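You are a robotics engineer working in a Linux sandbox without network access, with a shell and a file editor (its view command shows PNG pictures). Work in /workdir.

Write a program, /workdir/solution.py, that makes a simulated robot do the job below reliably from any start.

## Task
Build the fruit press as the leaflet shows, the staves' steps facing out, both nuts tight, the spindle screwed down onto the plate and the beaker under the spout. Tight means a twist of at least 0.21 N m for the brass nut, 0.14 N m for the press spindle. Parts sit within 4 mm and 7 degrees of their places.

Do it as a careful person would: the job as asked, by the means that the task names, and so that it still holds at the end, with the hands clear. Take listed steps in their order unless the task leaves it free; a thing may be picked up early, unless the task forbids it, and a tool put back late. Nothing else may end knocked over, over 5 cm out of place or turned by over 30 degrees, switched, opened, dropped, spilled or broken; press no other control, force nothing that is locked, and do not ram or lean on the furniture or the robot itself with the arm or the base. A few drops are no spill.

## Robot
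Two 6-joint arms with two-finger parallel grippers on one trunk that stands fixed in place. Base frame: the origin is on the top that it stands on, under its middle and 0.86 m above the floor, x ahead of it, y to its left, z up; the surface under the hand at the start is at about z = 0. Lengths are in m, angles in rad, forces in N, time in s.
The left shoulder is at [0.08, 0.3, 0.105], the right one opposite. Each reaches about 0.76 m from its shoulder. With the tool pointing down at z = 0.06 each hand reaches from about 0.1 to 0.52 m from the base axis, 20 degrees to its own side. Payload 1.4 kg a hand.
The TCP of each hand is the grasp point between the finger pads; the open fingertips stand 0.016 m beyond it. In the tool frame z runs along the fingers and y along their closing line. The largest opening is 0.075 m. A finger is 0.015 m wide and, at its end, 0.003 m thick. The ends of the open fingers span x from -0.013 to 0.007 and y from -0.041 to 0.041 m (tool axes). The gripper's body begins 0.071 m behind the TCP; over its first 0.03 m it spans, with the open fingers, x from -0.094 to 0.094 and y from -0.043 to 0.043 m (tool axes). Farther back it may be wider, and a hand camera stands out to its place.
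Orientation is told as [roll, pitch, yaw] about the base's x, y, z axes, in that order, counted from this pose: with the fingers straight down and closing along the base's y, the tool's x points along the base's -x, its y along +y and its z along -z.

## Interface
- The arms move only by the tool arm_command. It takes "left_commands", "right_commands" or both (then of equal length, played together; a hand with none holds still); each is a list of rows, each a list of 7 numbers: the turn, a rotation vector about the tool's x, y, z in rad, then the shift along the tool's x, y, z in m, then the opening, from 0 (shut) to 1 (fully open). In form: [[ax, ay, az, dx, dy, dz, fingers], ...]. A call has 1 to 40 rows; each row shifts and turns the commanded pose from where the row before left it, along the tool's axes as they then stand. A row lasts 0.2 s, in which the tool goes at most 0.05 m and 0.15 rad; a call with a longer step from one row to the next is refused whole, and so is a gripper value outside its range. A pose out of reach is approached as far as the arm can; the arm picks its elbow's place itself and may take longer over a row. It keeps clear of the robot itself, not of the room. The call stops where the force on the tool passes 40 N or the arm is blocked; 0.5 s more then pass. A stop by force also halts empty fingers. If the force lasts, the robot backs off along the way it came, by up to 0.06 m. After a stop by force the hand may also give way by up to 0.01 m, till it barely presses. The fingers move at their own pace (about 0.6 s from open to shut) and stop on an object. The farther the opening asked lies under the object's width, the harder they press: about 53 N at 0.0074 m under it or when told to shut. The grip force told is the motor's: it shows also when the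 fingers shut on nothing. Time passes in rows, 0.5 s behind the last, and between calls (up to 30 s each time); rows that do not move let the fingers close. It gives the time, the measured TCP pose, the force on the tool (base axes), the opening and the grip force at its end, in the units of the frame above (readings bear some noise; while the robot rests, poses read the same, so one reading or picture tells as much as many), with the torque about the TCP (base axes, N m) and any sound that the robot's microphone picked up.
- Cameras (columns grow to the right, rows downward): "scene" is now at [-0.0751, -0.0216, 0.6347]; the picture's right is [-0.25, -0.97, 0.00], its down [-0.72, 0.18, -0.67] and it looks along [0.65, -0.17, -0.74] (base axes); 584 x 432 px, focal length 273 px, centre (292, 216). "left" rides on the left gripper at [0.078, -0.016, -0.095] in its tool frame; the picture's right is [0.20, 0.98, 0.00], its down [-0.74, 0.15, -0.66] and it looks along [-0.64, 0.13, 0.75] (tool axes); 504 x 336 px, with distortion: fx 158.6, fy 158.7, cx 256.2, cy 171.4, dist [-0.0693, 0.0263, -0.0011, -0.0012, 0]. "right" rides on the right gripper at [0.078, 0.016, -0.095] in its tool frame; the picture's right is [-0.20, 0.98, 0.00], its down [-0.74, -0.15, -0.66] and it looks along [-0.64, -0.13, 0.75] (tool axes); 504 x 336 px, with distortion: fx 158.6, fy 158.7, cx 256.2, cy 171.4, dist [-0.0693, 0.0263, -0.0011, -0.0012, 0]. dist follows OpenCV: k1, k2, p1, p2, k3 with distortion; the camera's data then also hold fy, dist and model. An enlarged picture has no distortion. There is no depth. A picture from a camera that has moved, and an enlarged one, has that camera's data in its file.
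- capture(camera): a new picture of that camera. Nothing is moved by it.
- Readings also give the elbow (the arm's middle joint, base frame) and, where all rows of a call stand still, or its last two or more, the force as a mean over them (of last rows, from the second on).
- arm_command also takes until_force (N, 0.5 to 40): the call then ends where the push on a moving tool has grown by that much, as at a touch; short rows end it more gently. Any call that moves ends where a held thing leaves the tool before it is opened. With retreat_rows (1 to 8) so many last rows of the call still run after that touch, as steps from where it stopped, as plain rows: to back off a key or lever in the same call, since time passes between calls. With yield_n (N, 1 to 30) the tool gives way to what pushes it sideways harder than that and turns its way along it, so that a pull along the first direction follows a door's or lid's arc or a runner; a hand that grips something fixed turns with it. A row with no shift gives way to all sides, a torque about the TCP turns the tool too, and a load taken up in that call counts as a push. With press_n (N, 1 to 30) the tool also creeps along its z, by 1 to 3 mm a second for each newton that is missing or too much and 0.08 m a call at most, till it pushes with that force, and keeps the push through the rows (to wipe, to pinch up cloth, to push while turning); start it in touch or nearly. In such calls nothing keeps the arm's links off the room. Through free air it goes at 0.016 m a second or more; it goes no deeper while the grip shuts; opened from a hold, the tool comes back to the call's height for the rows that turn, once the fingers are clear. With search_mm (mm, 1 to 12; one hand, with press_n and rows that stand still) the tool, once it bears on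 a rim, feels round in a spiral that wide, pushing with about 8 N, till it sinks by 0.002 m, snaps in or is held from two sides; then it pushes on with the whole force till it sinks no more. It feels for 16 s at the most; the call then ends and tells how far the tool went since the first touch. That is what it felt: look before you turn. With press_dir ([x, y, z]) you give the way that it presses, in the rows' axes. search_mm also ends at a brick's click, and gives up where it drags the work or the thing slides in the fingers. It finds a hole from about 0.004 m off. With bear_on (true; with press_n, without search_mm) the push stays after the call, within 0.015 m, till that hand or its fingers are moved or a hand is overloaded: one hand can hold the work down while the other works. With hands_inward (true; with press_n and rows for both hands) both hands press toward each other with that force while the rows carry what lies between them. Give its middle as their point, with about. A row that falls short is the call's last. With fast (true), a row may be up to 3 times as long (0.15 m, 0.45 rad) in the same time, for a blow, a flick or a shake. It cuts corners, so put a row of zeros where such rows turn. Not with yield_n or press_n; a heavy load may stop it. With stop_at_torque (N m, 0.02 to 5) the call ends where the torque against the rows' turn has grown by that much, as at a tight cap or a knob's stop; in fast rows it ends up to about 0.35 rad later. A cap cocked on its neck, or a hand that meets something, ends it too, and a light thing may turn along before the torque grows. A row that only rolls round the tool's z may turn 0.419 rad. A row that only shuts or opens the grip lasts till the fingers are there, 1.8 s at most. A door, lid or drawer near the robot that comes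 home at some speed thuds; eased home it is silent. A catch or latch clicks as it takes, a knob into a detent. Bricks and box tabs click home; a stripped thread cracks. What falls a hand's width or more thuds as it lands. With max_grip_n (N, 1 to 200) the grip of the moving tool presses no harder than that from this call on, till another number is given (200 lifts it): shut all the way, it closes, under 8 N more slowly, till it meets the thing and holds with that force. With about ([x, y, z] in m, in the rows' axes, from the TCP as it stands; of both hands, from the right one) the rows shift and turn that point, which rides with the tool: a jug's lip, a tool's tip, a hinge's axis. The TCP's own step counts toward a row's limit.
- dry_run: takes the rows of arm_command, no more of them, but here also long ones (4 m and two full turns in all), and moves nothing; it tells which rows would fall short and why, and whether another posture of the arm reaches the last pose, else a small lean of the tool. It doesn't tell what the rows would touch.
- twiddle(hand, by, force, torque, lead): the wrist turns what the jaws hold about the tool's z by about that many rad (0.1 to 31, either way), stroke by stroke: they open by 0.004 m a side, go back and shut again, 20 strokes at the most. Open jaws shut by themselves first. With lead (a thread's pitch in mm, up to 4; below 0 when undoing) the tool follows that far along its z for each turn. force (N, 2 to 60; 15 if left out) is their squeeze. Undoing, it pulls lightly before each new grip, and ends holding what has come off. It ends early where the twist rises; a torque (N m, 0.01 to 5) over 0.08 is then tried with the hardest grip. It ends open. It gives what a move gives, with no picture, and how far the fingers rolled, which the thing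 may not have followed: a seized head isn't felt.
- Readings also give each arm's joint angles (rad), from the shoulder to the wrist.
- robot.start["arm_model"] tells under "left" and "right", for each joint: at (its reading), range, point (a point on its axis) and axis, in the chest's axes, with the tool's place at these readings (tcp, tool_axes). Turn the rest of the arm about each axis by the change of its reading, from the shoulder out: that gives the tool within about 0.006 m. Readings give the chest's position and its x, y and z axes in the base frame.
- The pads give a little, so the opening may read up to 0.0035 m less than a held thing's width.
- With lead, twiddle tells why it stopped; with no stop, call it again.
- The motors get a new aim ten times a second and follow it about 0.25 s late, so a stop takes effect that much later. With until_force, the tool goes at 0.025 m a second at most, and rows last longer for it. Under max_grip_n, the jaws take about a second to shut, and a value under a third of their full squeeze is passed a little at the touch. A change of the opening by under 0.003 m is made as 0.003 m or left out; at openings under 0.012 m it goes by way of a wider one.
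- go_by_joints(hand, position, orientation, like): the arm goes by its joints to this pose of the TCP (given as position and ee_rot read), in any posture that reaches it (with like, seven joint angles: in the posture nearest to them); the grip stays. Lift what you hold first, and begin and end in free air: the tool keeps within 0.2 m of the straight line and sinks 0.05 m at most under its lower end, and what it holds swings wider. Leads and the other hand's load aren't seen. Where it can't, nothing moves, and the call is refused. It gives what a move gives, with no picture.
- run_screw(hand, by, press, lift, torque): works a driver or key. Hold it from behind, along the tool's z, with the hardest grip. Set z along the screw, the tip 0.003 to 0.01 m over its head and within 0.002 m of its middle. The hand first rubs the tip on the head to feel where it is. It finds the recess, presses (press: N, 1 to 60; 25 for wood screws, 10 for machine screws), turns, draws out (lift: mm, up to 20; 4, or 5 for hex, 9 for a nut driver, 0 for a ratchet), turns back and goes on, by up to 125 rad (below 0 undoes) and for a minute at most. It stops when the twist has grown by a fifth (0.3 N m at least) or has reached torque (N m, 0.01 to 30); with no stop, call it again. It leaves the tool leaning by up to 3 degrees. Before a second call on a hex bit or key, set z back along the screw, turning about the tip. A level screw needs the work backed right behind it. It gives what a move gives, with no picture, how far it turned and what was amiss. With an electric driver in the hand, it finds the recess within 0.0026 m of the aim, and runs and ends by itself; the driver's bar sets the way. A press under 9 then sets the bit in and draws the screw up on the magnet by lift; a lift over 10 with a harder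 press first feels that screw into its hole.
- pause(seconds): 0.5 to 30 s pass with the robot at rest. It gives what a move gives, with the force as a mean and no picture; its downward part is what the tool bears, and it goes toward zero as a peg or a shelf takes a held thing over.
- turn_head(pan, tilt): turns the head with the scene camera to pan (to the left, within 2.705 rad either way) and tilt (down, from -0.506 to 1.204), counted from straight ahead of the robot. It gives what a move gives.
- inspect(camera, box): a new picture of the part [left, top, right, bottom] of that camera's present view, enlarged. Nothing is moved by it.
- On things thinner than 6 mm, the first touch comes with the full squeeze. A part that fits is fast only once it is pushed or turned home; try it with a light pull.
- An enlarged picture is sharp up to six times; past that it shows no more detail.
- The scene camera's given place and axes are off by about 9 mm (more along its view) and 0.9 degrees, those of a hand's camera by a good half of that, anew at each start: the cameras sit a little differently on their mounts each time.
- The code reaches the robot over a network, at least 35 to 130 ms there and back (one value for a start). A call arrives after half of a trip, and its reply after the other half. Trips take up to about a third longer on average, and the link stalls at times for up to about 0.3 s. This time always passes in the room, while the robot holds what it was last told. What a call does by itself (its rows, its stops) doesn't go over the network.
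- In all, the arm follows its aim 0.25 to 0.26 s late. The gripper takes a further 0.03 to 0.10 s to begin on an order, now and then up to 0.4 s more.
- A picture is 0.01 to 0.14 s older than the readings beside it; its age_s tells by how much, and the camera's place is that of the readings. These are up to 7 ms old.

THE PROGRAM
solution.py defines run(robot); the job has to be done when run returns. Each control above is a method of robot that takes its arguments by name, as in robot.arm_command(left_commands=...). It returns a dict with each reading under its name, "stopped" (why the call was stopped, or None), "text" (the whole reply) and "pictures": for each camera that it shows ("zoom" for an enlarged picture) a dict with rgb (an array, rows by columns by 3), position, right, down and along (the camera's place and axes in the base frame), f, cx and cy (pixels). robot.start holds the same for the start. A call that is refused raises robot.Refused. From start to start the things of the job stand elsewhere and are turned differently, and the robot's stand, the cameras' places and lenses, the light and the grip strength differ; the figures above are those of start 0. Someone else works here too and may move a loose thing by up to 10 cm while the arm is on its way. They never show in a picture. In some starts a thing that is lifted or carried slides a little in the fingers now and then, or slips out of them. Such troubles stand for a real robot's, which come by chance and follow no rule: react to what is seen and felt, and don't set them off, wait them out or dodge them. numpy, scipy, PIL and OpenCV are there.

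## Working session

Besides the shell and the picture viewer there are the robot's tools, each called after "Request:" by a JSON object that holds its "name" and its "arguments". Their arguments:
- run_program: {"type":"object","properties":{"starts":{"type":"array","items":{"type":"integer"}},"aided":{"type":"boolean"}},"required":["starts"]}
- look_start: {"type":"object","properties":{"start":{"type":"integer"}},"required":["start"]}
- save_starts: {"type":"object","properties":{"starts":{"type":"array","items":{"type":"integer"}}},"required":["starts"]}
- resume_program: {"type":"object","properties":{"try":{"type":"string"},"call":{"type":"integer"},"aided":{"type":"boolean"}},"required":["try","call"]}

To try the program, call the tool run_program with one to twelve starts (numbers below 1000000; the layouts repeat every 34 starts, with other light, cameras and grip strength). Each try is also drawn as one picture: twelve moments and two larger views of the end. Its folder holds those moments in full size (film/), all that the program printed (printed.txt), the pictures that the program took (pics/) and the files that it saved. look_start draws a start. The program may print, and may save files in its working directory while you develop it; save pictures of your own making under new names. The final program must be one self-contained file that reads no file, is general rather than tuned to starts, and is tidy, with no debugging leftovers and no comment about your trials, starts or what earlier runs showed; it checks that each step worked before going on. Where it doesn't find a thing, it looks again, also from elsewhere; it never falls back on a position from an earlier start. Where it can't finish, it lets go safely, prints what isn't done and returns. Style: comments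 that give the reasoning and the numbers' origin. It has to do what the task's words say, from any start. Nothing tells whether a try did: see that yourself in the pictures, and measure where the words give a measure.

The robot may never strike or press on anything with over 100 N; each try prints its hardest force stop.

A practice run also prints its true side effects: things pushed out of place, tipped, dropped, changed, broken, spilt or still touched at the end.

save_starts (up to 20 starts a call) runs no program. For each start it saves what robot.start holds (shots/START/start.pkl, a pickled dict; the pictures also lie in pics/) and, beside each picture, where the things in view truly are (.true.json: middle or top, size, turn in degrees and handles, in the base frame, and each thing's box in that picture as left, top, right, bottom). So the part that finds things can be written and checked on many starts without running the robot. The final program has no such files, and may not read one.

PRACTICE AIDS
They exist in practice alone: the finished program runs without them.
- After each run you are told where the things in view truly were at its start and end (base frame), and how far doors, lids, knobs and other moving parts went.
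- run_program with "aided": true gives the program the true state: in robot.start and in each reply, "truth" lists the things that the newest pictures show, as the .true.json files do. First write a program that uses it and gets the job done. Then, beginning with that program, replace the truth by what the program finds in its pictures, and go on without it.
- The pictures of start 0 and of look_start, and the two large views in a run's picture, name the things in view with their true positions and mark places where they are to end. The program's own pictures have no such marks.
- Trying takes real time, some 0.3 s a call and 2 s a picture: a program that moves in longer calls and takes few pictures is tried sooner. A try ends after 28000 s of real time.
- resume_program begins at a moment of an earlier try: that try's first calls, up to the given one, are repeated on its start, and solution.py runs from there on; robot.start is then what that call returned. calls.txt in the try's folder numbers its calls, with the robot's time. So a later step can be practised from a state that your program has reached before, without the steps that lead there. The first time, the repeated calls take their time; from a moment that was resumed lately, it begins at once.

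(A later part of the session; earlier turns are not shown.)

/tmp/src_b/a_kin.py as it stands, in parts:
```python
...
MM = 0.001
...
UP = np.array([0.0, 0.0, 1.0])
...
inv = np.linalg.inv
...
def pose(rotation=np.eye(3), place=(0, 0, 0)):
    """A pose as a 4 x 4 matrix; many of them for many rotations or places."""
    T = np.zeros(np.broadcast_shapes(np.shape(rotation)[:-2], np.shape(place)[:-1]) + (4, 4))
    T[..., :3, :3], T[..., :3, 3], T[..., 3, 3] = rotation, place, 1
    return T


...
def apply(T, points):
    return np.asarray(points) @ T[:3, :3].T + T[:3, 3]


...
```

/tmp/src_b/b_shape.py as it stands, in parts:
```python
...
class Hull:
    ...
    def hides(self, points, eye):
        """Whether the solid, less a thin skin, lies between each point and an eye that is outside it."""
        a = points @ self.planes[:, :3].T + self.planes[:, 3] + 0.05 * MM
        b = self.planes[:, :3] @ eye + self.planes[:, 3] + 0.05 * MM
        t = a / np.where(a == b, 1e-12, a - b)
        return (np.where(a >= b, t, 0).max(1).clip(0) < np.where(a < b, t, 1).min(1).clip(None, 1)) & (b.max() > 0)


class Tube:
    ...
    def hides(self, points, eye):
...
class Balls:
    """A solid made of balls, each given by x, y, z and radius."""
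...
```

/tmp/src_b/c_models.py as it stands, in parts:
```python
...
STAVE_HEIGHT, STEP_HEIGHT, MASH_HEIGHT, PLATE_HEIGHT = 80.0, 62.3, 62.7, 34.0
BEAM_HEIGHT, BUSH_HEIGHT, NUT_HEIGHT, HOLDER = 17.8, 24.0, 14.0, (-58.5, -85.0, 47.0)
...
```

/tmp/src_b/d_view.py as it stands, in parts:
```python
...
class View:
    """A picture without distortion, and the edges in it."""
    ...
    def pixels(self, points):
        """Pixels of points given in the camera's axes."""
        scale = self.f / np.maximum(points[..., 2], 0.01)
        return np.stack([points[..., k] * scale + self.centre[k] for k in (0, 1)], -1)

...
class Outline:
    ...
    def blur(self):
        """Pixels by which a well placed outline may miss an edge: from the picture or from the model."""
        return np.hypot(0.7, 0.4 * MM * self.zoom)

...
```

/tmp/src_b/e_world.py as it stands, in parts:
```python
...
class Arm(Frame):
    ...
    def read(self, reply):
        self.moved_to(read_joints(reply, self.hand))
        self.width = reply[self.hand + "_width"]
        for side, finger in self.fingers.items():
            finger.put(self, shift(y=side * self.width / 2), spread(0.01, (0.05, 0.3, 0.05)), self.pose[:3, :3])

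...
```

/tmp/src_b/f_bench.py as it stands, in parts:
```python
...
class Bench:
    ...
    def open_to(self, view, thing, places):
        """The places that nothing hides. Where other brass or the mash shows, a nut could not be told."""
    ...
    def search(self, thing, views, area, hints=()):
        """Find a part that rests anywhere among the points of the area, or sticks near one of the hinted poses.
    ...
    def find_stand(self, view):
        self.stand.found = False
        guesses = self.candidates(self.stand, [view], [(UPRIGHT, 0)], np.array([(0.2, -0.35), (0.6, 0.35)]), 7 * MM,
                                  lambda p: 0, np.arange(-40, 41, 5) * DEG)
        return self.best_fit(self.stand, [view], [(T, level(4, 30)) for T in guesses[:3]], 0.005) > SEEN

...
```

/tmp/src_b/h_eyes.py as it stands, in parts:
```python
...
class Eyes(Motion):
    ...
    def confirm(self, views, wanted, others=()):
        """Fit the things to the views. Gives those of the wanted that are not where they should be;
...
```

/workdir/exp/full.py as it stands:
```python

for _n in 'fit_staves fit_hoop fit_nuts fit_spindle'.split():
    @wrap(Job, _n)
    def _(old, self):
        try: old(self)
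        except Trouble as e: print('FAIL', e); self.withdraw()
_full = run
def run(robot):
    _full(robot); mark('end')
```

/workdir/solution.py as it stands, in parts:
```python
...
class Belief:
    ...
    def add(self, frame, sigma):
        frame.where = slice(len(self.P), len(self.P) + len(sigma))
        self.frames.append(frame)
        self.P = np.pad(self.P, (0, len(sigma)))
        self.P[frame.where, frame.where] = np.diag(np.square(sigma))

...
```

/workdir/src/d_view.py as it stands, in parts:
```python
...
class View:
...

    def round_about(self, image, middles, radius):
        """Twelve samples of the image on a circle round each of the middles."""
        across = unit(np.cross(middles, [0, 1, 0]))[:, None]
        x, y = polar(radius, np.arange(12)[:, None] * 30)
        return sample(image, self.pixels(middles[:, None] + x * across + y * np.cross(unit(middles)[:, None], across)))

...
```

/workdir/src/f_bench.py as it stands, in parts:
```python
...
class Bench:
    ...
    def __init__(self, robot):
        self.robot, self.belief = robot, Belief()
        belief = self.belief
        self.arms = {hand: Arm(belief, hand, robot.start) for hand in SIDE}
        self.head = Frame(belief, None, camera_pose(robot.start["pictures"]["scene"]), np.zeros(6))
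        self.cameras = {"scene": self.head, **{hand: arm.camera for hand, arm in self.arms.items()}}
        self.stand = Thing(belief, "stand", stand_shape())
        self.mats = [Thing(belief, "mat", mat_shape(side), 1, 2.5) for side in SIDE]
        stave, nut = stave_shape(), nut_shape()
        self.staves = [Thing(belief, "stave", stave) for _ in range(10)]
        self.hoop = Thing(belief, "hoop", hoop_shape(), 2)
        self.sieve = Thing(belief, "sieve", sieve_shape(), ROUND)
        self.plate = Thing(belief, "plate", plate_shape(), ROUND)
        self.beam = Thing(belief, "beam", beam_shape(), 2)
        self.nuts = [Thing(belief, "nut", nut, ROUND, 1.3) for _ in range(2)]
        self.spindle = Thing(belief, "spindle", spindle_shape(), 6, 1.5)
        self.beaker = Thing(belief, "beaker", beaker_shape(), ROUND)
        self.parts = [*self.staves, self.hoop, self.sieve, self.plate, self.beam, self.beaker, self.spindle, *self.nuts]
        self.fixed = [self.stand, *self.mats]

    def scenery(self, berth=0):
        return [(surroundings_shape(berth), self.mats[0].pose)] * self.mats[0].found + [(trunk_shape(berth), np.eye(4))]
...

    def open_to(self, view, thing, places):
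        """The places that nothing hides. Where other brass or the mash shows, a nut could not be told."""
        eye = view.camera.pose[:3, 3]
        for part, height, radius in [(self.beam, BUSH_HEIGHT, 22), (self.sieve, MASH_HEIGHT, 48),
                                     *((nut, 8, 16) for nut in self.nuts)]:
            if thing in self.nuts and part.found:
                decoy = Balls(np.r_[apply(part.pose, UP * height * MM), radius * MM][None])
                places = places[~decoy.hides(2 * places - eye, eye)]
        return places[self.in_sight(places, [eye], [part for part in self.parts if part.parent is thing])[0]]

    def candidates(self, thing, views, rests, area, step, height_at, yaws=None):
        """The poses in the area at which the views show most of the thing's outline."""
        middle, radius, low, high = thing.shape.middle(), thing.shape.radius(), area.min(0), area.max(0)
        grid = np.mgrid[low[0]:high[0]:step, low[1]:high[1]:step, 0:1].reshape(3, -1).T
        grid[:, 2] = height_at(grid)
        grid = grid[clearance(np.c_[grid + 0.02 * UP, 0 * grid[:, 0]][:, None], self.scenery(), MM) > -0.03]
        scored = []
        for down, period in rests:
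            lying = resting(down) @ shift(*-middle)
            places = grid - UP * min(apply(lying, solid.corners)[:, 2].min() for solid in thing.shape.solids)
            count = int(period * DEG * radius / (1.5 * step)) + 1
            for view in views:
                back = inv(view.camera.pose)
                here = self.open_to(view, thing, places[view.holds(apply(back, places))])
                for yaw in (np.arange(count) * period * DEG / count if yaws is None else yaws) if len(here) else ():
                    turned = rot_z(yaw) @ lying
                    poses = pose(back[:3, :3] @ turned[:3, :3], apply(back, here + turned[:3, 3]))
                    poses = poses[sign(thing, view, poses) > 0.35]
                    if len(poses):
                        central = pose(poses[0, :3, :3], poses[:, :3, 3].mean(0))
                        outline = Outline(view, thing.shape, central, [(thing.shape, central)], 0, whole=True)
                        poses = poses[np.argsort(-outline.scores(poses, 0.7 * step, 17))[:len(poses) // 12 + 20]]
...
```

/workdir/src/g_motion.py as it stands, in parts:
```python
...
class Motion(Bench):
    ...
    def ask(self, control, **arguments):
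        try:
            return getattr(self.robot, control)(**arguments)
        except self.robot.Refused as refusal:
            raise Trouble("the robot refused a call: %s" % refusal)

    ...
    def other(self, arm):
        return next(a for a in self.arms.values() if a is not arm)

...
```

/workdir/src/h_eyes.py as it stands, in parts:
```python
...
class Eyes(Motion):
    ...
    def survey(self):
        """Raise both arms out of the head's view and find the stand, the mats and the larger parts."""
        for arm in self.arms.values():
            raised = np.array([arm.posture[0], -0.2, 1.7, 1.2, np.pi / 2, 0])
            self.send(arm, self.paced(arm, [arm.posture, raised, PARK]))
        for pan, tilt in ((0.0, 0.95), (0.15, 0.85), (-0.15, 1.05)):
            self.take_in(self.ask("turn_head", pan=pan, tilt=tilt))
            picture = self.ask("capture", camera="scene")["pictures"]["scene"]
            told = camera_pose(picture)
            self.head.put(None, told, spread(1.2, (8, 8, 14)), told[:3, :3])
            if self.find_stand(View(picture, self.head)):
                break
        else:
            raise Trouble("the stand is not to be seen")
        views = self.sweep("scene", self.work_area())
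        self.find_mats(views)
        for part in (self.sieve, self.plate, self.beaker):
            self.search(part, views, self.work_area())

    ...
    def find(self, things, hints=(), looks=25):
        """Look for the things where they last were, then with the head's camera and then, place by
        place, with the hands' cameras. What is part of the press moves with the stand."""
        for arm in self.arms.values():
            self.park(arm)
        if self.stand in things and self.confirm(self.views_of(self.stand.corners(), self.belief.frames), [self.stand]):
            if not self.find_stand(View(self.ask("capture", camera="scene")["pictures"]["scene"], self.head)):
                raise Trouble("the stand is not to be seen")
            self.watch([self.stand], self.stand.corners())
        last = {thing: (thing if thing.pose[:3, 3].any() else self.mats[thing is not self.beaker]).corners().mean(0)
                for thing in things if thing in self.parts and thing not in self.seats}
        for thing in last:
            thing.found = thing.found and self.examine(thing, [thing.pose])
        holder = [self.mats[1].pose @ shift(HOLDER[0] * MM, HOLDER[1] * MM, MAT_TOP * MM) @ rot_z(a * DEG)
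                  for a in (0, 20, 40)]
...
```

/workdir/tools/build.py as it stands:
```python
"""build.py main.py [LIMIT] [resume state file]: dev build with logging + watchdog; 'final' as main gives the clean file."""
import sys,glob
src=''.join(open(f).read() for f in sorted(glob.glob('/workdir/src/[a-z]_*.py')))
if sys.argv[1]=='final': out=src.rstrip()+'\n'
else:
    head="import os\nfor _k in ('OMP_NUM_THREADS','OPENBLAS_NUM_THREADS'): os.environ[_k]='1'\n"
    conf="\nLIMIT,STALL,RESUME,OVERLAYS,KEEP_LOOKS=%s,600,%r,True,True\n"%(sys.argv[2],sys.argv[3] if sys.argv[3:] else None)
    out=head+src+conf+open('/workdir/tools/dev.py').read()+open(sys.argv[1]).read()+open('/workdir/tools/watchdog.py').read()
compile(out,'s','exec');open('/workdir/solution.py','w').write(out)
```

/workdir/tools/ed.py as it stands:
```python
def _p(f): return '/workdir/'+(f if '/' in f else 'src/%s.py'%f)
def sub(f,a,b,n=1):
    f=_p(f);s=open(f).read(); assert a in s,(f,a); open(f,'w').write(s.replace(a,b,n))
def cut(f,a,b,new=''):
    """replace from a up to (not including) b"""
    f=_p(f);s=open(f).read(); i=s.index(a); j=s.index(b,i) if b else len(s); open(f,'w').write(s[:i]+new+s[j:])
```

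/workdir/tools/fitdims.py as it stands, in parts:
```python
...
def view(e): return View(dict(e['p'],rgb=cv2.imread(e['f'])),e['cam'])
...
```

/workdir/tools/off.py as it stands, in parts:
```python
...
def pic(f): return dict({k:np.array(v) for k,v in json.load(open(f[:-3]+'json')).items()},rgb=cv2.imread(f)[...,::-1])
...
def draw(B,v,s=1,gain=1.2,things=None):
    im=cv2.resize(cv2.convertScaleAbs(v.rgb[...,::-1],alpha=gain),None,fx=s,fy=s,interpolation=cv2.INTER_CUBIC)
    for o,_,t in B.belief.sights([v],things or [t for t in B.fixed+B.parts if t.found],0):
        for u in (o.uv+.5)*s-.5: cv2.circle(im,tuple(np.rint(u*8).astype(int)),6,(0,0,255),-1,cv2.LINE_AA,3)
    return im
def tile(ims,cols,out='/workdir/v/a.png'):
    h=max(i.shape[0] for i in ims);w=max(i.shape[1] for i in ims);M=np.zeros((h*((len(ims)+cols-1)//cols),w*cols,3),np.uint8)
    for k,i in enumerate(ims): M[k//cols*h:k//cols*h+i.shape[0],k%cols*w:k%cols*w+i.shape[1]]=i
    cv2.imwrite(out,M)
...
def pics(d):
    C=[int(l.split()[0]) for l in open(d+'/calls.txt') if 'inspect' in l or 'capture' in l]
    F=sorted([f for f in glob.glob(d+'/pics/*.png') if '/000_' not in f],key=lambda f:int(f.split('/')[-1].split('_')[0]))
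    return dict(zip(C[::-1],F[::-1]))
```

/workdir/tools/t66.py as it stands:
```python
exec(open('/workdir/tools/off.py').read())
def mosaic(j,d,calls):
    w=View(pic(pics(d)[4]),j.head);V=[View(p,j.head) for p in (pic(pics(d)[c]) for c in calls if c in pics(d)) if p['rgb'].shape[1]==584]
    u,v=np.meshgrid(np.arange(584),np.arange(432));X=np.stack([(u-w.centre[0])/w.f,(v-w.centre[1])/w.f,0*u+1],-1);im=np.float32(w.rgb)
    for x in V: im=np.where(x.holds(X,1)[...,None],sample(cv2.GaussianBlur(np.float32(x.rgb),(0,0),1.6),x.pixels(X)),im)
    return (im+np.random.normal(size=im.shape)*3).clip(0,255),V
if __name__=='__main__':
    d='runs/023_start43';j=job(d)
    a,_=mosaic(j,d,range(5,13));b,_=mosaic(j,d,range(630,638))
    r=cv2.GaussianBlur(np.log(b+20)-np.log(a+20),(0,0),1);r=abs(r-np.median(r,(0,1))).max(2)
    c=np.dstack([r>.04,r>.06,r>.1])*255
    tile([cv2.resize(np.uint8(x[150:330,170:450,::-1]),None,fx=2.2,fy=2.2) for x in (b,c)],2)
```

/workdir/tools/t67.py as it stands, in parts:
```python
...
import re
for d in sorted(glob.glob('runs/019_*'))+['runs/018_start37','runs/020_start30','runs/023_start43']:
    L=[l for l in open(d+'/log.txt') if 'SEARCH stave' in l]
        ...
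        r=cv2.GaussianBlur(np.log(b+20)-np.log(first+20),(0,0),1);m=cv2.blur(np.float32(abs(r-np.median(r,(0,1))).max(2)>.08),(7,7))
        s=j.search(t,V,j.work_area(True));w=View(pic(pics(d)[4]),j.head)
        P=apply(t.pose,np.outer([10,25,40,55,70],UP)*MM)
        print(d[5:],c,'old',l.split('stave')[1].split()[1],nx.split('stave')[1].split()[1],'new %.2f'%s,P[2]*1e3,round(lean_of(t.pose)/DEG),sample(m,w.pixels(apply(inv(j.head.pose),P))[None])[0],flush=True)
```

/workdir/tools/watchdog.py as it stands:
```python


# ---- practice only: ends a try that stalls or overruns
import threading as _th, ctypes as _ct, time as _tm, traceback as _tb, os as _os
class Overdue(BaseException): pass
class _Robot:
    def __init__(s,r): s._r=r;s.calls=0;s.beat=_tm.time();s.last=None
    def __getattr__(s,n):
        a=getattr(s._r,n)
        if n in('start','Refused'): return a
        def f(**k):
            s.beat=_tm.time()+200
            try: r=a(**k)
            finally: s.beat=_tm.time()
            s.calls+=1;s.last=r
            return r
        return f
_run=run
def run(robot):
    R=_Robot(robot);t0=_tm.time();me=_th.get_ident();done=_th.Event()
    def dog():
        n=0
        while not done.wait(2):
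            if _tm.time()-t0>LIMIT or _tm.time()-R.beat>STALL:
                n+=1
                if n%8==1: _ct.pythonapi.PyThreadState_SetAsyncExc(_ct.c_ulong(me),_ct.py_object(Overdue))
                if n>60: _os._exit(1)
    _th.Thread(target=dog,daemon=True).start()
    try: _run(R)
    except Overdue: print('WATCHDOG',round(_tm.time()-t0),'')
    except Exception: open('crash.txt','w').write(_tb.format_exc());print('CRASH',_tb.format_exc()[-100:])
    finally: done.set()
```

```bash
cd /workdir && cat > /tmp/e.py <<'EOF'
exec(open('tools/ed.py').read())
sub('d_view','''    def round_about(self''','''    def differs(self, other, points):
        """Whether a third of the pixels round each point differ, by more than a camera's grain, from the other view's."""
        ratio = cv2.GaussianBlur(np.log(self.smooth + 20) - np.log(other.smooth + 20), (0, 0), 0.8)
        share = cv2.blur(np.float32(abs(ratio - np.median(ratio[::4, ::4], (0, 1))).max(2) > 0.08), (7, 7))
        u, v = np.rint(self.pixels(points).clip(0, self.size - 1)).astype(int).T
        return share[v, u] > 0.33

    def round_about(self''')
sub('f_bench','''        self.fixed = [self.stand, *self.mats]
''','''        self.fixed = [self.stand, *self.mats]
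        self.first_view = self.latest_view = None
''')
sub('f_bench','''        scored = []
''','''        # The grain of the bench mimics staves, but none can have come to lie where the head sees no change.
        news = grid
        if thing in self.staves:
            news = grid[self.latest_view.differs(self.first_view, apply(inv(self.head.pose), grid + 0.01 * UP))]
        scored = []
''')
sub('f_bench','''            places = grid - UP * min(apply(lying, solid.corners)[:, 2].min() for solid in thing.shape.solids)
''','''            raised = -UP * min(apply(lying, solid.corners)[:, 2].min() for solid in thing.shape.solids)
''')
sub('f_bench','''                back = inv(view.camera.pose)
                here =''','''                back, places = inv(view.camera.pose), raised + (news if view.camera is self.head else grid)
                here =''')
sub('h_eyes','''            if self.find_stand(View(picture, self.head)):
''','''            self.first_view = self.latest_view = View(picture, self.head)
            if self.find_stand(self.first_view):
''')
sub('h_eyes','''        if self.stand in things and self.confirm(''','''        self.latest_view = View(self.ask("capture", camera="scene")["pictures"]["scene"], self.head)
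        if self.stand in things and self.confirm(''')
sub('h_eyes','''self.find_stand(View(self.ask("capture", camera="scene")["pictures"]["scene"], self.head)):''','''self.find_stand(self.latest_view):''')
sub('tools/t67.py','''        s=j.search(''','''        j.first_view,j.latest_view=(View(dict(pic(pics(d)[4]),rgb=x),j.head) for x in (first,b));t0=time.process_time()
        s=j.search(''')
sub('tools/t67.py',''',flush=True)''',''',round(time.process_time()-t0),flush=True)
        u=np.int32(w.pixels(apply(inv(j.head.pose),j.stand.pose[:3,3])));z=273/w.f*2
        im=draw(j,j.latest_view,z,1,[t] if t.found else [j.hoop]);u=np.int32(u*z);im=im[max(u[1]-130,0):u[1]+150,max(u[0]-250,0):u[0]+170].copy();cv2.putText(im,'%s %d %.2f'%(d[-2:],c,s),(2,14),0,.5,(255,255,0),2);cv2.imwrite('/tmp/c_%s_%d.png'%(d[-2:],c),im)''')
sub('tools/t67.py',"for d in sorted(glob.glob('runs/019_*'))+['runs/018_start37','runs/020_start30','runs/023_start43']:","for d in ['runs/'+a for a in sys.argv[1:]]:")
EOF
python /tmp/e.py; rm -f /tmp/c_*.png v/a.png; export OMP_NUM_THREADS=1; (timeout 200 python tools/t67.py 019_start{35,38,39} & timeout 200 python tools/t67.py 019_start{40,44,45,47} 023_start43; wait); python - <<'EOF'
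exec(open('/workdir/tools/off.py').read())
F=[f for f in sorted(glob.glob('/tmp/c_*.png')) if not any(k in f for k in('39_921','40_820','44_876','45_671','43_869'))]
tile([cv2.imread(f) for f in F[:9]],3)
EOF
```

```text
019_start40 472 old 0.52 0.37 new 0.47 [588.3 495.7  18.3] 96 [0.3 0.7 1.  1.  1. ] 5
019_start35 356 old 0.50 0.47 new 0.32 [483.1 277.8 316.8] 45 [0. 0. 0. 0. 0.] 7
019_start40 820 old 0.48 0.54 new 0.62 [428.9 122.5 131.1] 2 [1. 1. 1. 1. 1.] 7
019_start35 356 old 0.47 0.51 new 0.18 [483.1 277.8 316.8] 45 [0. 0. 0. 0. 0.] 7
019_start44 306 old 0.49 0.29 new 0.54 [386.7  25.4 131.3] 1 [1.  1.  1.  1.  0.8] 5
019_start38 276 old 0.41 0.13 new 0.60 [414.5  31.2 131.1] 0 [1. 1. 1. 1. 1.] 5
019_start44 876 old 0.52 0.33 new 0.75 [328.2  -6.6 100. ] 89 [1. 1. 1. 1. 1.] 6
019_start38 608 old 0.30 0.43 new 0.62 [415.3  30.8 131.3] 0 [1. 1. 1. 1. 1.] 6
019_start45 354 old 0.50 0.14 new 0.48 [583.8 476.4  11.7] 91 [1.  1.  1.  0.9 0.4] 6
019_start39 422 old 0.44 0.16 new 0.52 [427.8 -20.1  57.8] 0 [0.4 0.2 0.  0.  0. ] 5
019_start45 671 old 0.53 0.40 new 0.46 [332.3  95.9 161.1] 4 [1. 1. 1. 1. 1.] 7
019_start39 921 old 0.79 0.71 new 0.81 [ 403.4 -120.8  103.5] 90 [1. 1. 1. 1. 1.] 6
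019_start47 284 old 0.47 0.26 new 0.52 [282.3  67.1  12.1] 91 [1.  1.  0.9 0.9 1. ] 5
023_start43 637 old 0.68 0.53 new 0.70 [555.1 235.6  23.8] 90 [1. 1. 1. 1. 1.] 5
023_start43 869 old 0.56 0.18 new 0.73 [555.7 235.1  23.8] 90 [1. 1. 1. 1. 1.] 8
```

View /workdir/v/a.png

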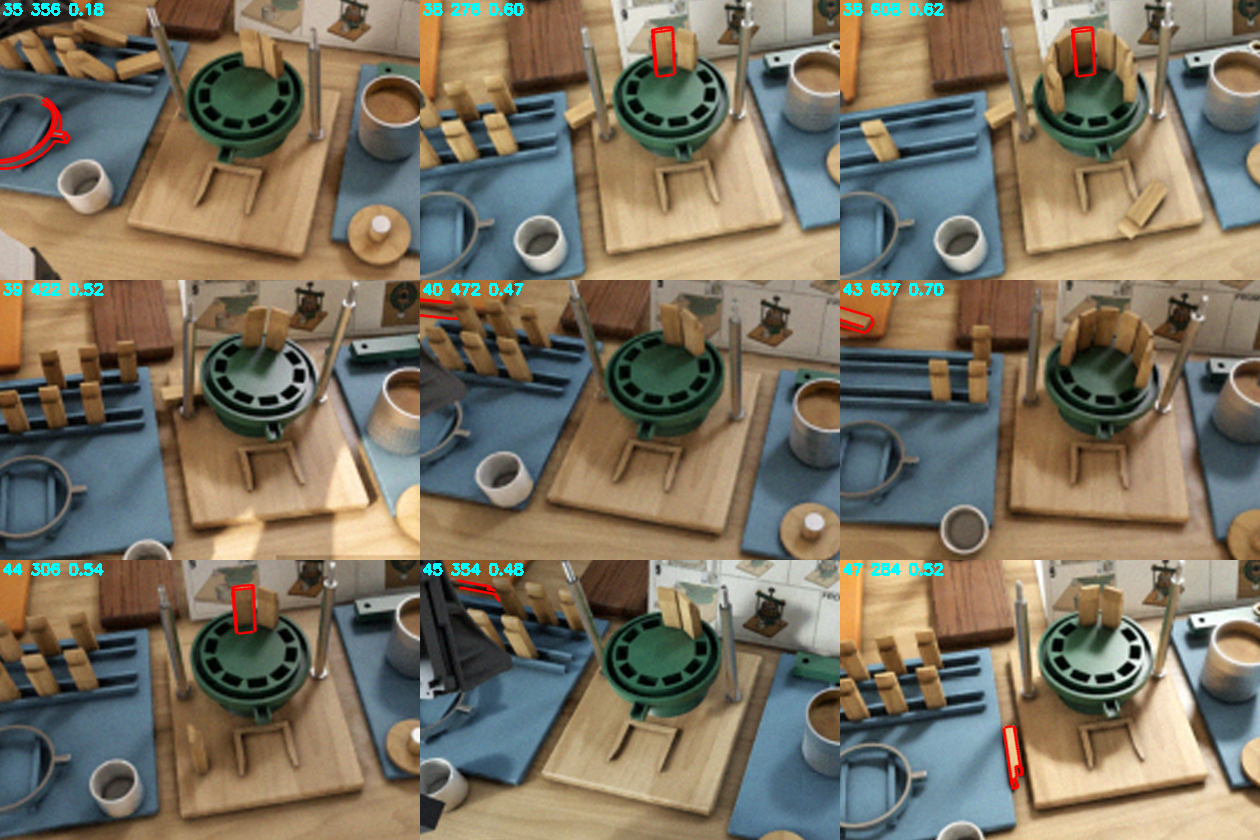

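```bash
cd /workdir && cat > /tmp/e.py <<'EOF'
exec(open('tools/ed.py').read())
cut('f_bench','    def open_to(self','        return places[self.in_sight','''    def open_to(self, view, thing, places):
        """The places that nothing hides, and behind which nothing shows that looks like the thing."""
        eye = view.camera.pose[:3, 3]
        decoys = {"nut": [(self.beam, BUSH_HEIGHT, 22), (self.sieve, MASH_HEIGHT, 48), *((nut, 8, 16) for nut in self.nuts)],
                  "stave": [(stave, height, 14) for stave in self.staves for height in (25, 42, 60)]}
        for part, height, radius in decoys.get(thing.name, ()):
            if part.found:
                decoy = Balls(np.r_[apply(part.pose, UP * height * MM), radius * MM][None])
                places = places[~decoy.hides(2 * places - eye, eye)]
''')
EOF
python /tmp/e.py; rm -f /tmp/c_*.png v/a.png; export OMP_NUM_THREADS=1; (timeout 200 python tools/t67.py 019_start{38,39} & timeout 200 python tools/t67.py 019_start{40,44,34}; wait); python - <<'EOF'
exec(open('/workdir/tools/off.py').read())
F=[f for f in sorted(glob.glob('/tmp/c_*.png')) if not any(k in f for k in('39_921','40_472','44_876','34_342'))]
tile([cv2.imread(f) for f in F[:6]],3)
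EOF
```

```text
019_start38 276 old 0.41 0.13 new 0.58 [466.1 172.7  13.6] 93 [0.6 0.8 0.9 0.7 0.2] 6
019_start40 472 old 0.52 0.37 new 0.47 [588.3 495.7  18.3] 96 [0.3 0.7 1.  1.  1. ] 6
019_start38 608 old 0.30 0.43 new 0.57 [467.  172.2  14. ] 93 [0.9 1.  1.  0.9 0.7] 6
019_start40 820 old 0.48 0.54 new 0.43 [537.8 455.6  37.6] 109 [0.9 0.9 0.9 1.  1. ] 7
019_start39 422 old 0.44 0.16 new 0.51 [424.8 -21.2  57.9] 0 [0.5 0.2 0.1 0.  0. ] 6
019_start44 306 old 0.49 0.29 new 0.40 [466.1 195.6  13.5] 95 [1.  1.  0.5 0.4 0.8] 5
019_start44 876 old 0.52 0.33 new 0.74 [328.2  -6.5  99.9] 89 [1. 1. 1. 1. 1.] 6
019_start39 921 old 0.79 0.71 new 0.81 [ 403.4 -120.8  103.5] 90 [1. 1. 1. 1. 1.] 7
019_start34 342 old 0.73 0.25 new 0.78 [261.7  74.   20.1] 90 [1. 1. 1. 1. 1.] 5
019_start34 747 old 0.61 0.52 new 0.52 [468.8  34.7  24.6] 86 [1.  0.9 0.9 1.  1. ] 6
```

```bash
cd /workdir && ls src && wc -l src/*.py && python tools/build.py exp/full.py 5600 && time OMP_NUM_THREADS=1 timeout 570 python tools/mock.py 1 2>&1 | tail -20
```

```text
a_kin.py
b_shape.py
c_models.py
d_view.py
e_world.py
f_bench.py
g_motion.py
h_eyes.py
i_plan.py
j_hands.py
k_screws.py
kin0.py
l_job.py
   193 src/a_kin.py
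   187 src/b_shape.py
   284 src/c_models.py
   223 src/d_view.py
   355 src/e_world.py
   248 src/f_bench.py
   288 src/g_motion.py
   274 src/h_eyes.py
   199 src/i_plan.py
   167 src/j_hands.py
   137 src/k_screws.py
    50 src/kin0.py
   273 src/l_job.py
  2878 total
1 mat 0.69 0.78 0.74 0.78 0.80 0.73 0.74 0.72 0.70 hoop 0.78 stand 0.84 mat 0.68 0.78 0.67 beam 0.72 [ 0.5  0.  -0.1  0.3 -0.3 -0.7] t 0.4 5.4
   
D3 D3 D3 3 3 3 3 D3 D3 D3 ho3 si3 pl3 be5 nu!26 T6.9:-0.01 nu!26 T6.9:0.03 sp!26 T6.9:0.03 be2 The press is built.
166.12041664123535
real	2m52.498s
user	2m51.195s
sys	0m0.342s
```

```bash
cd /workdir && python tools/build.py final && wc solution.py && awk 'length>130' solution.py | wc -l && awk '{print length}' solution.py | sort -n | tail -3 && python -m pyflakes solution.py 2>&1 | head; python - <<'E'
import ast,re
s=open('solution.py').read()
t=ast.parse(s)
names=set()
for n in ast.walk(t):
    if isinstance(n,(ast.FunctionDef,ast.ClassDef)): names.add(n.name)
for n in t.body:
    if isinstance(n,ast.Assign):
        for x in n.targets:
            for y in ast.walk(x):
                if isinstance(y,ast.Name): names.add(y.id)
    if isinstance(n,(ast.Import,ast.ImportFrom)):
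        for a in n.names: names.add(a.asname or a.name)
for n in sorted(names):
    if len(re.findall(r'\b'+re.escape(n)+r'\b',s))<2: print('unused',n)
E
grep -n "open(\|pickle\|truth\|imwrite\|print(" solution.py
```

```text
  2828  18166 144861 solution.py
0
125
127
130
python3.13: No module named pyflakes
2825:        print("The press is built.")
2827:        print("Gave up: %s. Not done: %s." % (trouble, ", ".join(name for name, _ in steps)))
```

```bash
cd /workdir && cat src/l_job.py && diff -r /tmp/src_023 src | grep -c '^[<>]'
```

```text
# ---------------------------------------------------------------- the job

HOOP_SEAT = shift(z=(SLOT_FLOOR + STEP_HEIGHT) * MM) @ rot_z(np.pi / 2)
SIEVE_SEAT, PLATE_SEAT = shift(z=RING_TOP * MM), shift(z=(RING_TOP + MASH_HEIGHT) * MM)
BEAM_SEAT, BEAKER_SEAT = shift(z=POST_TOP * MM), shift(BEAKER_X * MM, 0, BOARD_TOP * MM)
STAVE_TOP, SIEVE_TOP = (SLOT_FLOOR + STAVE_HEIGHT) * MM, (RING_TOP + 82) * MM


class Job(Screws):
    def __init__(self, robot):
        super().__init__(robot)
        self.tight = []

    def persist(self, step, *arguments):
        """Take a step, and after a mishap take it again."""
        for _ in range(7):
            try:
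                return step(*arguments)
            except Trouble:
                with contextlib.suppress(Trouble):
                    self.recover()
        return step(*arguments)

    def recover(self):
        """After a mishap: see what has become of a load, and free the fingers that carry nothing."""
        # Fingers that have just lost their load need a moment to shut.
        self.take_in(self.ask("pause", seconds=0.7))
        for arm in self.arms.values():
            if arm.held and arm.width < 0.8 * MM:
                self.lost.append(arm.held)
                arm.held.hand_to(None)
                arm.held.found, arm.held.fell, arm.held = False, True, None
            if not arm.held and arm.opening < max(arm.width - 3 * MM, MM):
                self.send(arm, [arm.eased(8 * MM), arm.width + SPARE])
            self.rise(arm)
            if arm.held in self.lost:
                self.lost = [thing for thing in self.lost if thing is not arm.held]
                if not self.regain(arm):
                    self.put_away(arm)
        if self.stand in self.lost:
            self.review([self.stand])

    def put_away(self, arm):
        """Set a load down on any free spot, by feel."""
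        if arm.held:
            spots = self.spots(arm.held)
            move = self.best_move(arm.held, self.holds(arm.held), spots, np.ones(len(spots)))
            if not move.score:
                raise Trouble("there is no room to set the %s down" % arm.held.name)
            self.set_down(arm, move.place, False)

    def prepare(self):
        self.persist(self.survey)
        for arm in self.arms.values():
            self.persist(self.calibrate, arm)
        self.persist(self.find, [self.sieve, self.plate, self.beaker, self.spindle, *self.nuts], (), 7)

    def offset(self, thing, seat):
        """The shift of its middle from its seat, and its turn. A screwed part may face any way."""
        T, middle = inv(self.stand.pose @ seat) @ thing.pose, thing.shape.middle()
        if thing.round or thing.name in THREADS:
            return apply(T, middle) - middle, lean_of(T)
        return apply(T, middle) - middle, norm(turn_of((T @ thing.alike)[:, :3, :3]), axis=1).min()

    def sits(self, thing, seat, safely=True):
        """Whether it is within the 4 mm and 7 degrees that the task allows, or safely so. Until it is
        tight, a screwed part may be anywhere along its thread."""
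        off, turned = self.offset(thing, seat)
        if thing.name in THREADS and thing not in self.tight:
            return self.entered(thing, seat, [shift(z=THREADS[thing.name].length + ABOVE)])
        return thing.found and norm(off) < (4 - 0.7 * safely) * MM and turned < (7 - safely) * DEG

    def entered(self, thing, seat, way):
        """Whether it is past the mouth of its opening, if not yet home."""
        (off, turned), start = self.offset(thing, seat), way[0][:3, 3]
        return (thing.found and norm(off) < norm(start) - ABOVE - MM and norm(np.cross(off, unit(start))) < ASTRAY
                and turned < 15 * DEG)

    @staticmethod
    @contextlib.contextmanager
    def attempt(arm, tool):
        """What fails from this pose of the tool is next tried from another."""
        try:
            yield
        except Trouble:
            arm.barred = np.r_[arm.barred, [np.nan_to_num(arm.posture_for(tool))]]
            raise

    def install(self, things, seat, way, put_in):
        """Bring one of the things to its seat, which is given in the stand's axes. The way lists
        poses in the seat's axes that must be within reach; put_in goes on from the first."""
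        things = [thing for thing in things if thing not in self.seats]
        for arm in self.arms.values():
            arm.barred = arm.barred[:1]
        for moves in range(8):
            self.persist(self.advance, things, seat, way, put_in)
            for thing in things:
                if self.sits(thing, seat, moves < 5):
                    thing.hand_to(self.stand)
                    self.seats[thing] = seat
                    return thing
        raise Trouble("the %s does not come to sit in its place" % things[0].name)

    def advance(self, things, seat, way, put_in):
        """Move one of the things once: to its seat if that can be done, else to a better spot."""
        def places():
            return self.stand.pose @ seat @ np.array(way)[None]

        held = [thing for thing in things if isinstance(thing.parent, Arm)]
        if not held:
            self.review(things, [self.stand.pose @ seat])
            for thing in things:
                if self.sits(thing, seat):
                    return
                if self.entered(thing, seat, way):
                    return self.finish(*self.take_again(thing, seat), seat, way, put_in)
            thing, move = self.plan([thing for thing in things if thing.found], places())
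            with self.attempt(move.arm, shift(z=HOVER) @ thing.pose @ move.grip.tool):
                self.pick(move.arm, thing, move.grip)
            held = [thing]
        thing, move = self.plan(held, places())
        self.park(self.other(move.arm))
        with self.attempt(move.arm, move.place[0] @ move.grip.tool):
            if not move.home:
                return self.set_down(move.arm, move.place)
            self.travel(move.arm, move.arm.posture_for(move.place[0] @ move.grip.tool))
            self.finish(move.arm, seat @ inv(places()[0, -1]) @ move.place[-1], seat, way, put_in)

    def take_again(self, thing, seat):
        """Grip a part that hangs in its opening by its highest side; gives the arm and the part's goal."""
        goal = min(seat @ thing.alike, key=lambda T: norm(gap(self.stand.pose @ T, thing.pose)))
        raised = (thing.pose - self.stand.pose @ goal)[2]
        options = [(grip.liking * max(raised @ (grip.tool @ PINCH)[:, 3], MM) ** 2, arm, grip)
                   for arm, table in self.holds(thing).items() for grip in table]
        if not options:
            raise Trouble("the %s is stuck where no hand can grip it" % thing.name)
        _, arm, grip = max(options, key=lambda option: option[0])
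        self.grasp(arm, thing, grip)
        return arm, goal

    def finish(self, arm, goal, seat, way, put_in):
        """A part that is half way in is let go whatever happens: carried off, it would drag the stand along."""
        thing = arm.held
        try:
            put_in(arm, goal)
        except Trouble:
            if arm.width < 0.8 * MM or not self.entered(thing, seat, way):
                raise
        self.let_go(arm, self.stand, RELEASE)
        self.watch([self.stand, thing], thing.corners())

    def lower_in(self, things, seat, mouth, tolerance):
        """Install a part that goes straight down into an opening, whose mouth is at that height."""
        depth = mouth - seat[2, 3]

        def put_in(arm, goal):
            self.watch_joint(arm, np.eye(4), 1)
            self.insert(arm, lambda h: shift(z=depth + h) @ goal, np.eye(4), depth, tolerance)

        self.install(things, seat, [shift(z=depth + ABOVE), np.eye(4)], put_in)

    def fit_staves(self):
        # From far to near, so that those already in hide the next slot from neither camera.
        for slot in (4, 5, 3, 6, 7, 2, 8, 1, 9, 0):
            self.lower_in(self.staves, slot_pose(slot), RING_TOP * MM, 0.5 * MM)

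    def fit_hoop(self):
        self.lower_in([self.hoop], HOOP_SEAT, STAVE_TOP, MM)

    def fit_sieve(self):
        self.lower_in([self.sieve], SIEVE_SEAT, STAVE_TOP, MM)

    def fit_plate(self):
        self.lower_in([self.plate], shift(*apply(self.sieve.value, 0.07 * UP)[:2]) @ PLATE_SEAT, SIEVE_TOP, MM)

    def fit_beam(self):
        """It goes on aslant, one hole at a time: the first stud then is a pivot for finding the second."""
        depth, first_in = (STUD_TOP - POST_TOP) * MM, 5 * MM

        def put_in(arm, goal):
            def slanted(first, first_height, second_height):
                slope = (first_height - second_height) / (2 * first[1, 3])
                return goal @ first @ shift(z=depth + first_height) @ rot_x(slope) @ inv(first)

            def comfort(first):
                tool = self.stand.pose @ slanted(first, 0.012, 0.024) @ inv(self.beam.value)
                nearness = np.sign(first[1, 3] * (inv(self.beam.value) @ PINCH)[1, 3])
                return min(freedom(arm.readings_at(arm.posture_for(tool))), 0.08) + 0.005 * nearness

            near = max((shift(y=end * POST_Y * MM) for end in (1, -1)), key=comfort)
            self.attend(self.other(arm), apply(self.stand.pose, UP * STUD_TOP * MM), 0.18)
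            self.watch_joint(arm, near, 1)
            self.insert(arm, lambda h: slanted(near, h, h + 2.4 * first_in), near, first_in, 0.5 * MM)
            self.insert(arm, lambda h: slanted(near, min(h, -first_in), h), inv(near), depth, 0.5 * MM)

        self.install([self.beam], BEAM_SEAT, [shift(z=depth + ABOVE), np.eye(4)], put_in)

    def screw_on(self, things, seat):
        mouth = shift(z=THREADS[things[0].name].length)
        way = [shift(z=ABOVE) @ mouth, *(mouth @ rot_z(np.linspace(0, -FIRST_STROKE, 5))), mouth]
        for last_try in (False, True):
            thing = self.install(things, seat, way, self.start_thread)
            try:
                self.persist(self.screw_down, thing, seat)
                return self.tight.append(thing)
            except Trouble:
                if last_try:
                    raise
                del self.seats[thing]

    def fit_nuts(self):
        for y in (-POST_Y, POST_Y):
            self.screw_on(self.nuts, shift(0, y * MM, (POST_TOP + BEAM_HEIGHT) * MM))

    def fit_spindle(self):
        self.screw_on([self.spindle], shift(*self.beam.value[:2, 3] / 2, PLATE_TOP * MM))

    def set_beaker(self):
        """The spout is too low to lift it over the guide, so it slides in from the open end."""
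        def put_in(arm, goal):
            def tool(back, height):
                return self.stand.pose @ shift(-back, 0, height) @ goal @ inv(self.beaker.value)

            self.watch_joint(arm, np.eye(4), 1)
            start = self.offset(self.beaker, BEAKER_SEAT)[0]
            if start[0] < -0.02:
                for height in (0.012, 0.005):
                    self.slide(arm, tool(0.04, height), self.beaker.value, gain=STEER)
                self.watch_joint(arm, np.eye(4), 0.2)
            for back in np.minimum((0.028, 0.016, 0.006, 0.001), abs(start[0])):
                self.slide(arm, tool(back, 0.003), self.beaker.value, 0.006, STEER)
            self.settle(arm, tool(0.0005, 0.003), self.beaker.value, 1.2 * MM)
            self.sink(arm, shift(z=-6 * MM), PINCH, 2 * MM)

        self.install([self.beaker], BEAKER_SEAT, [shift(-0.04, 0, 0.025), shift(-0.04), np.eye(4)], put_in)

    def check(self):
        """Look the whole press over, with the hands out of the way."""
        for arm in self.arms.values():
            self.park(arm)
        for thing in self.seats:
            self.unsettle(thing, 0.3)
        self.watch([self.stand], np.concatenate([thing.corners() for thing in self.seats]))
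        for thing, seat in self.seats.items():
            if not self.sits(thing, seat, False):
                raise Trouble("the %s has left its place" % thing.name)

    def withdraw(self):
        """Put down whatever is held and take the hands away, as far as each of that works."""
            self.recover()
        for arm in self.arms.values():
                self.persist(self.put_away, arm)
                if arm.held:
                    self.let_go(arm, None, SPARE)
                self.park(arm)


def run(robot):
    job = Job(robot)
    steps = [("finding the parts", job.prepare), ("staves", job.fit_staves), ("hoop", job.fit_hoop),
             ("sieve", job.fit_sieve), ("plate", job.fit_plate), ("beam", job.fit_beam), ("nuts", job.fit_nuts),
             ("spindle", job.fit_spindle), ("beaker", job.set_beaker), ("last look", lambda: job.persist(job.check))]
    try:
        while steps:
            steps[0][1]()
            del steps[0]
        print("The press is built.")
    except Exception as trouble:  # whatever went wrong, the hands must not stay on the work
        print("Gave up: %s. Not done: %s." % (trouble, ", ".join(name for name, _ in steps)))
        job.withdraw()
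161
```

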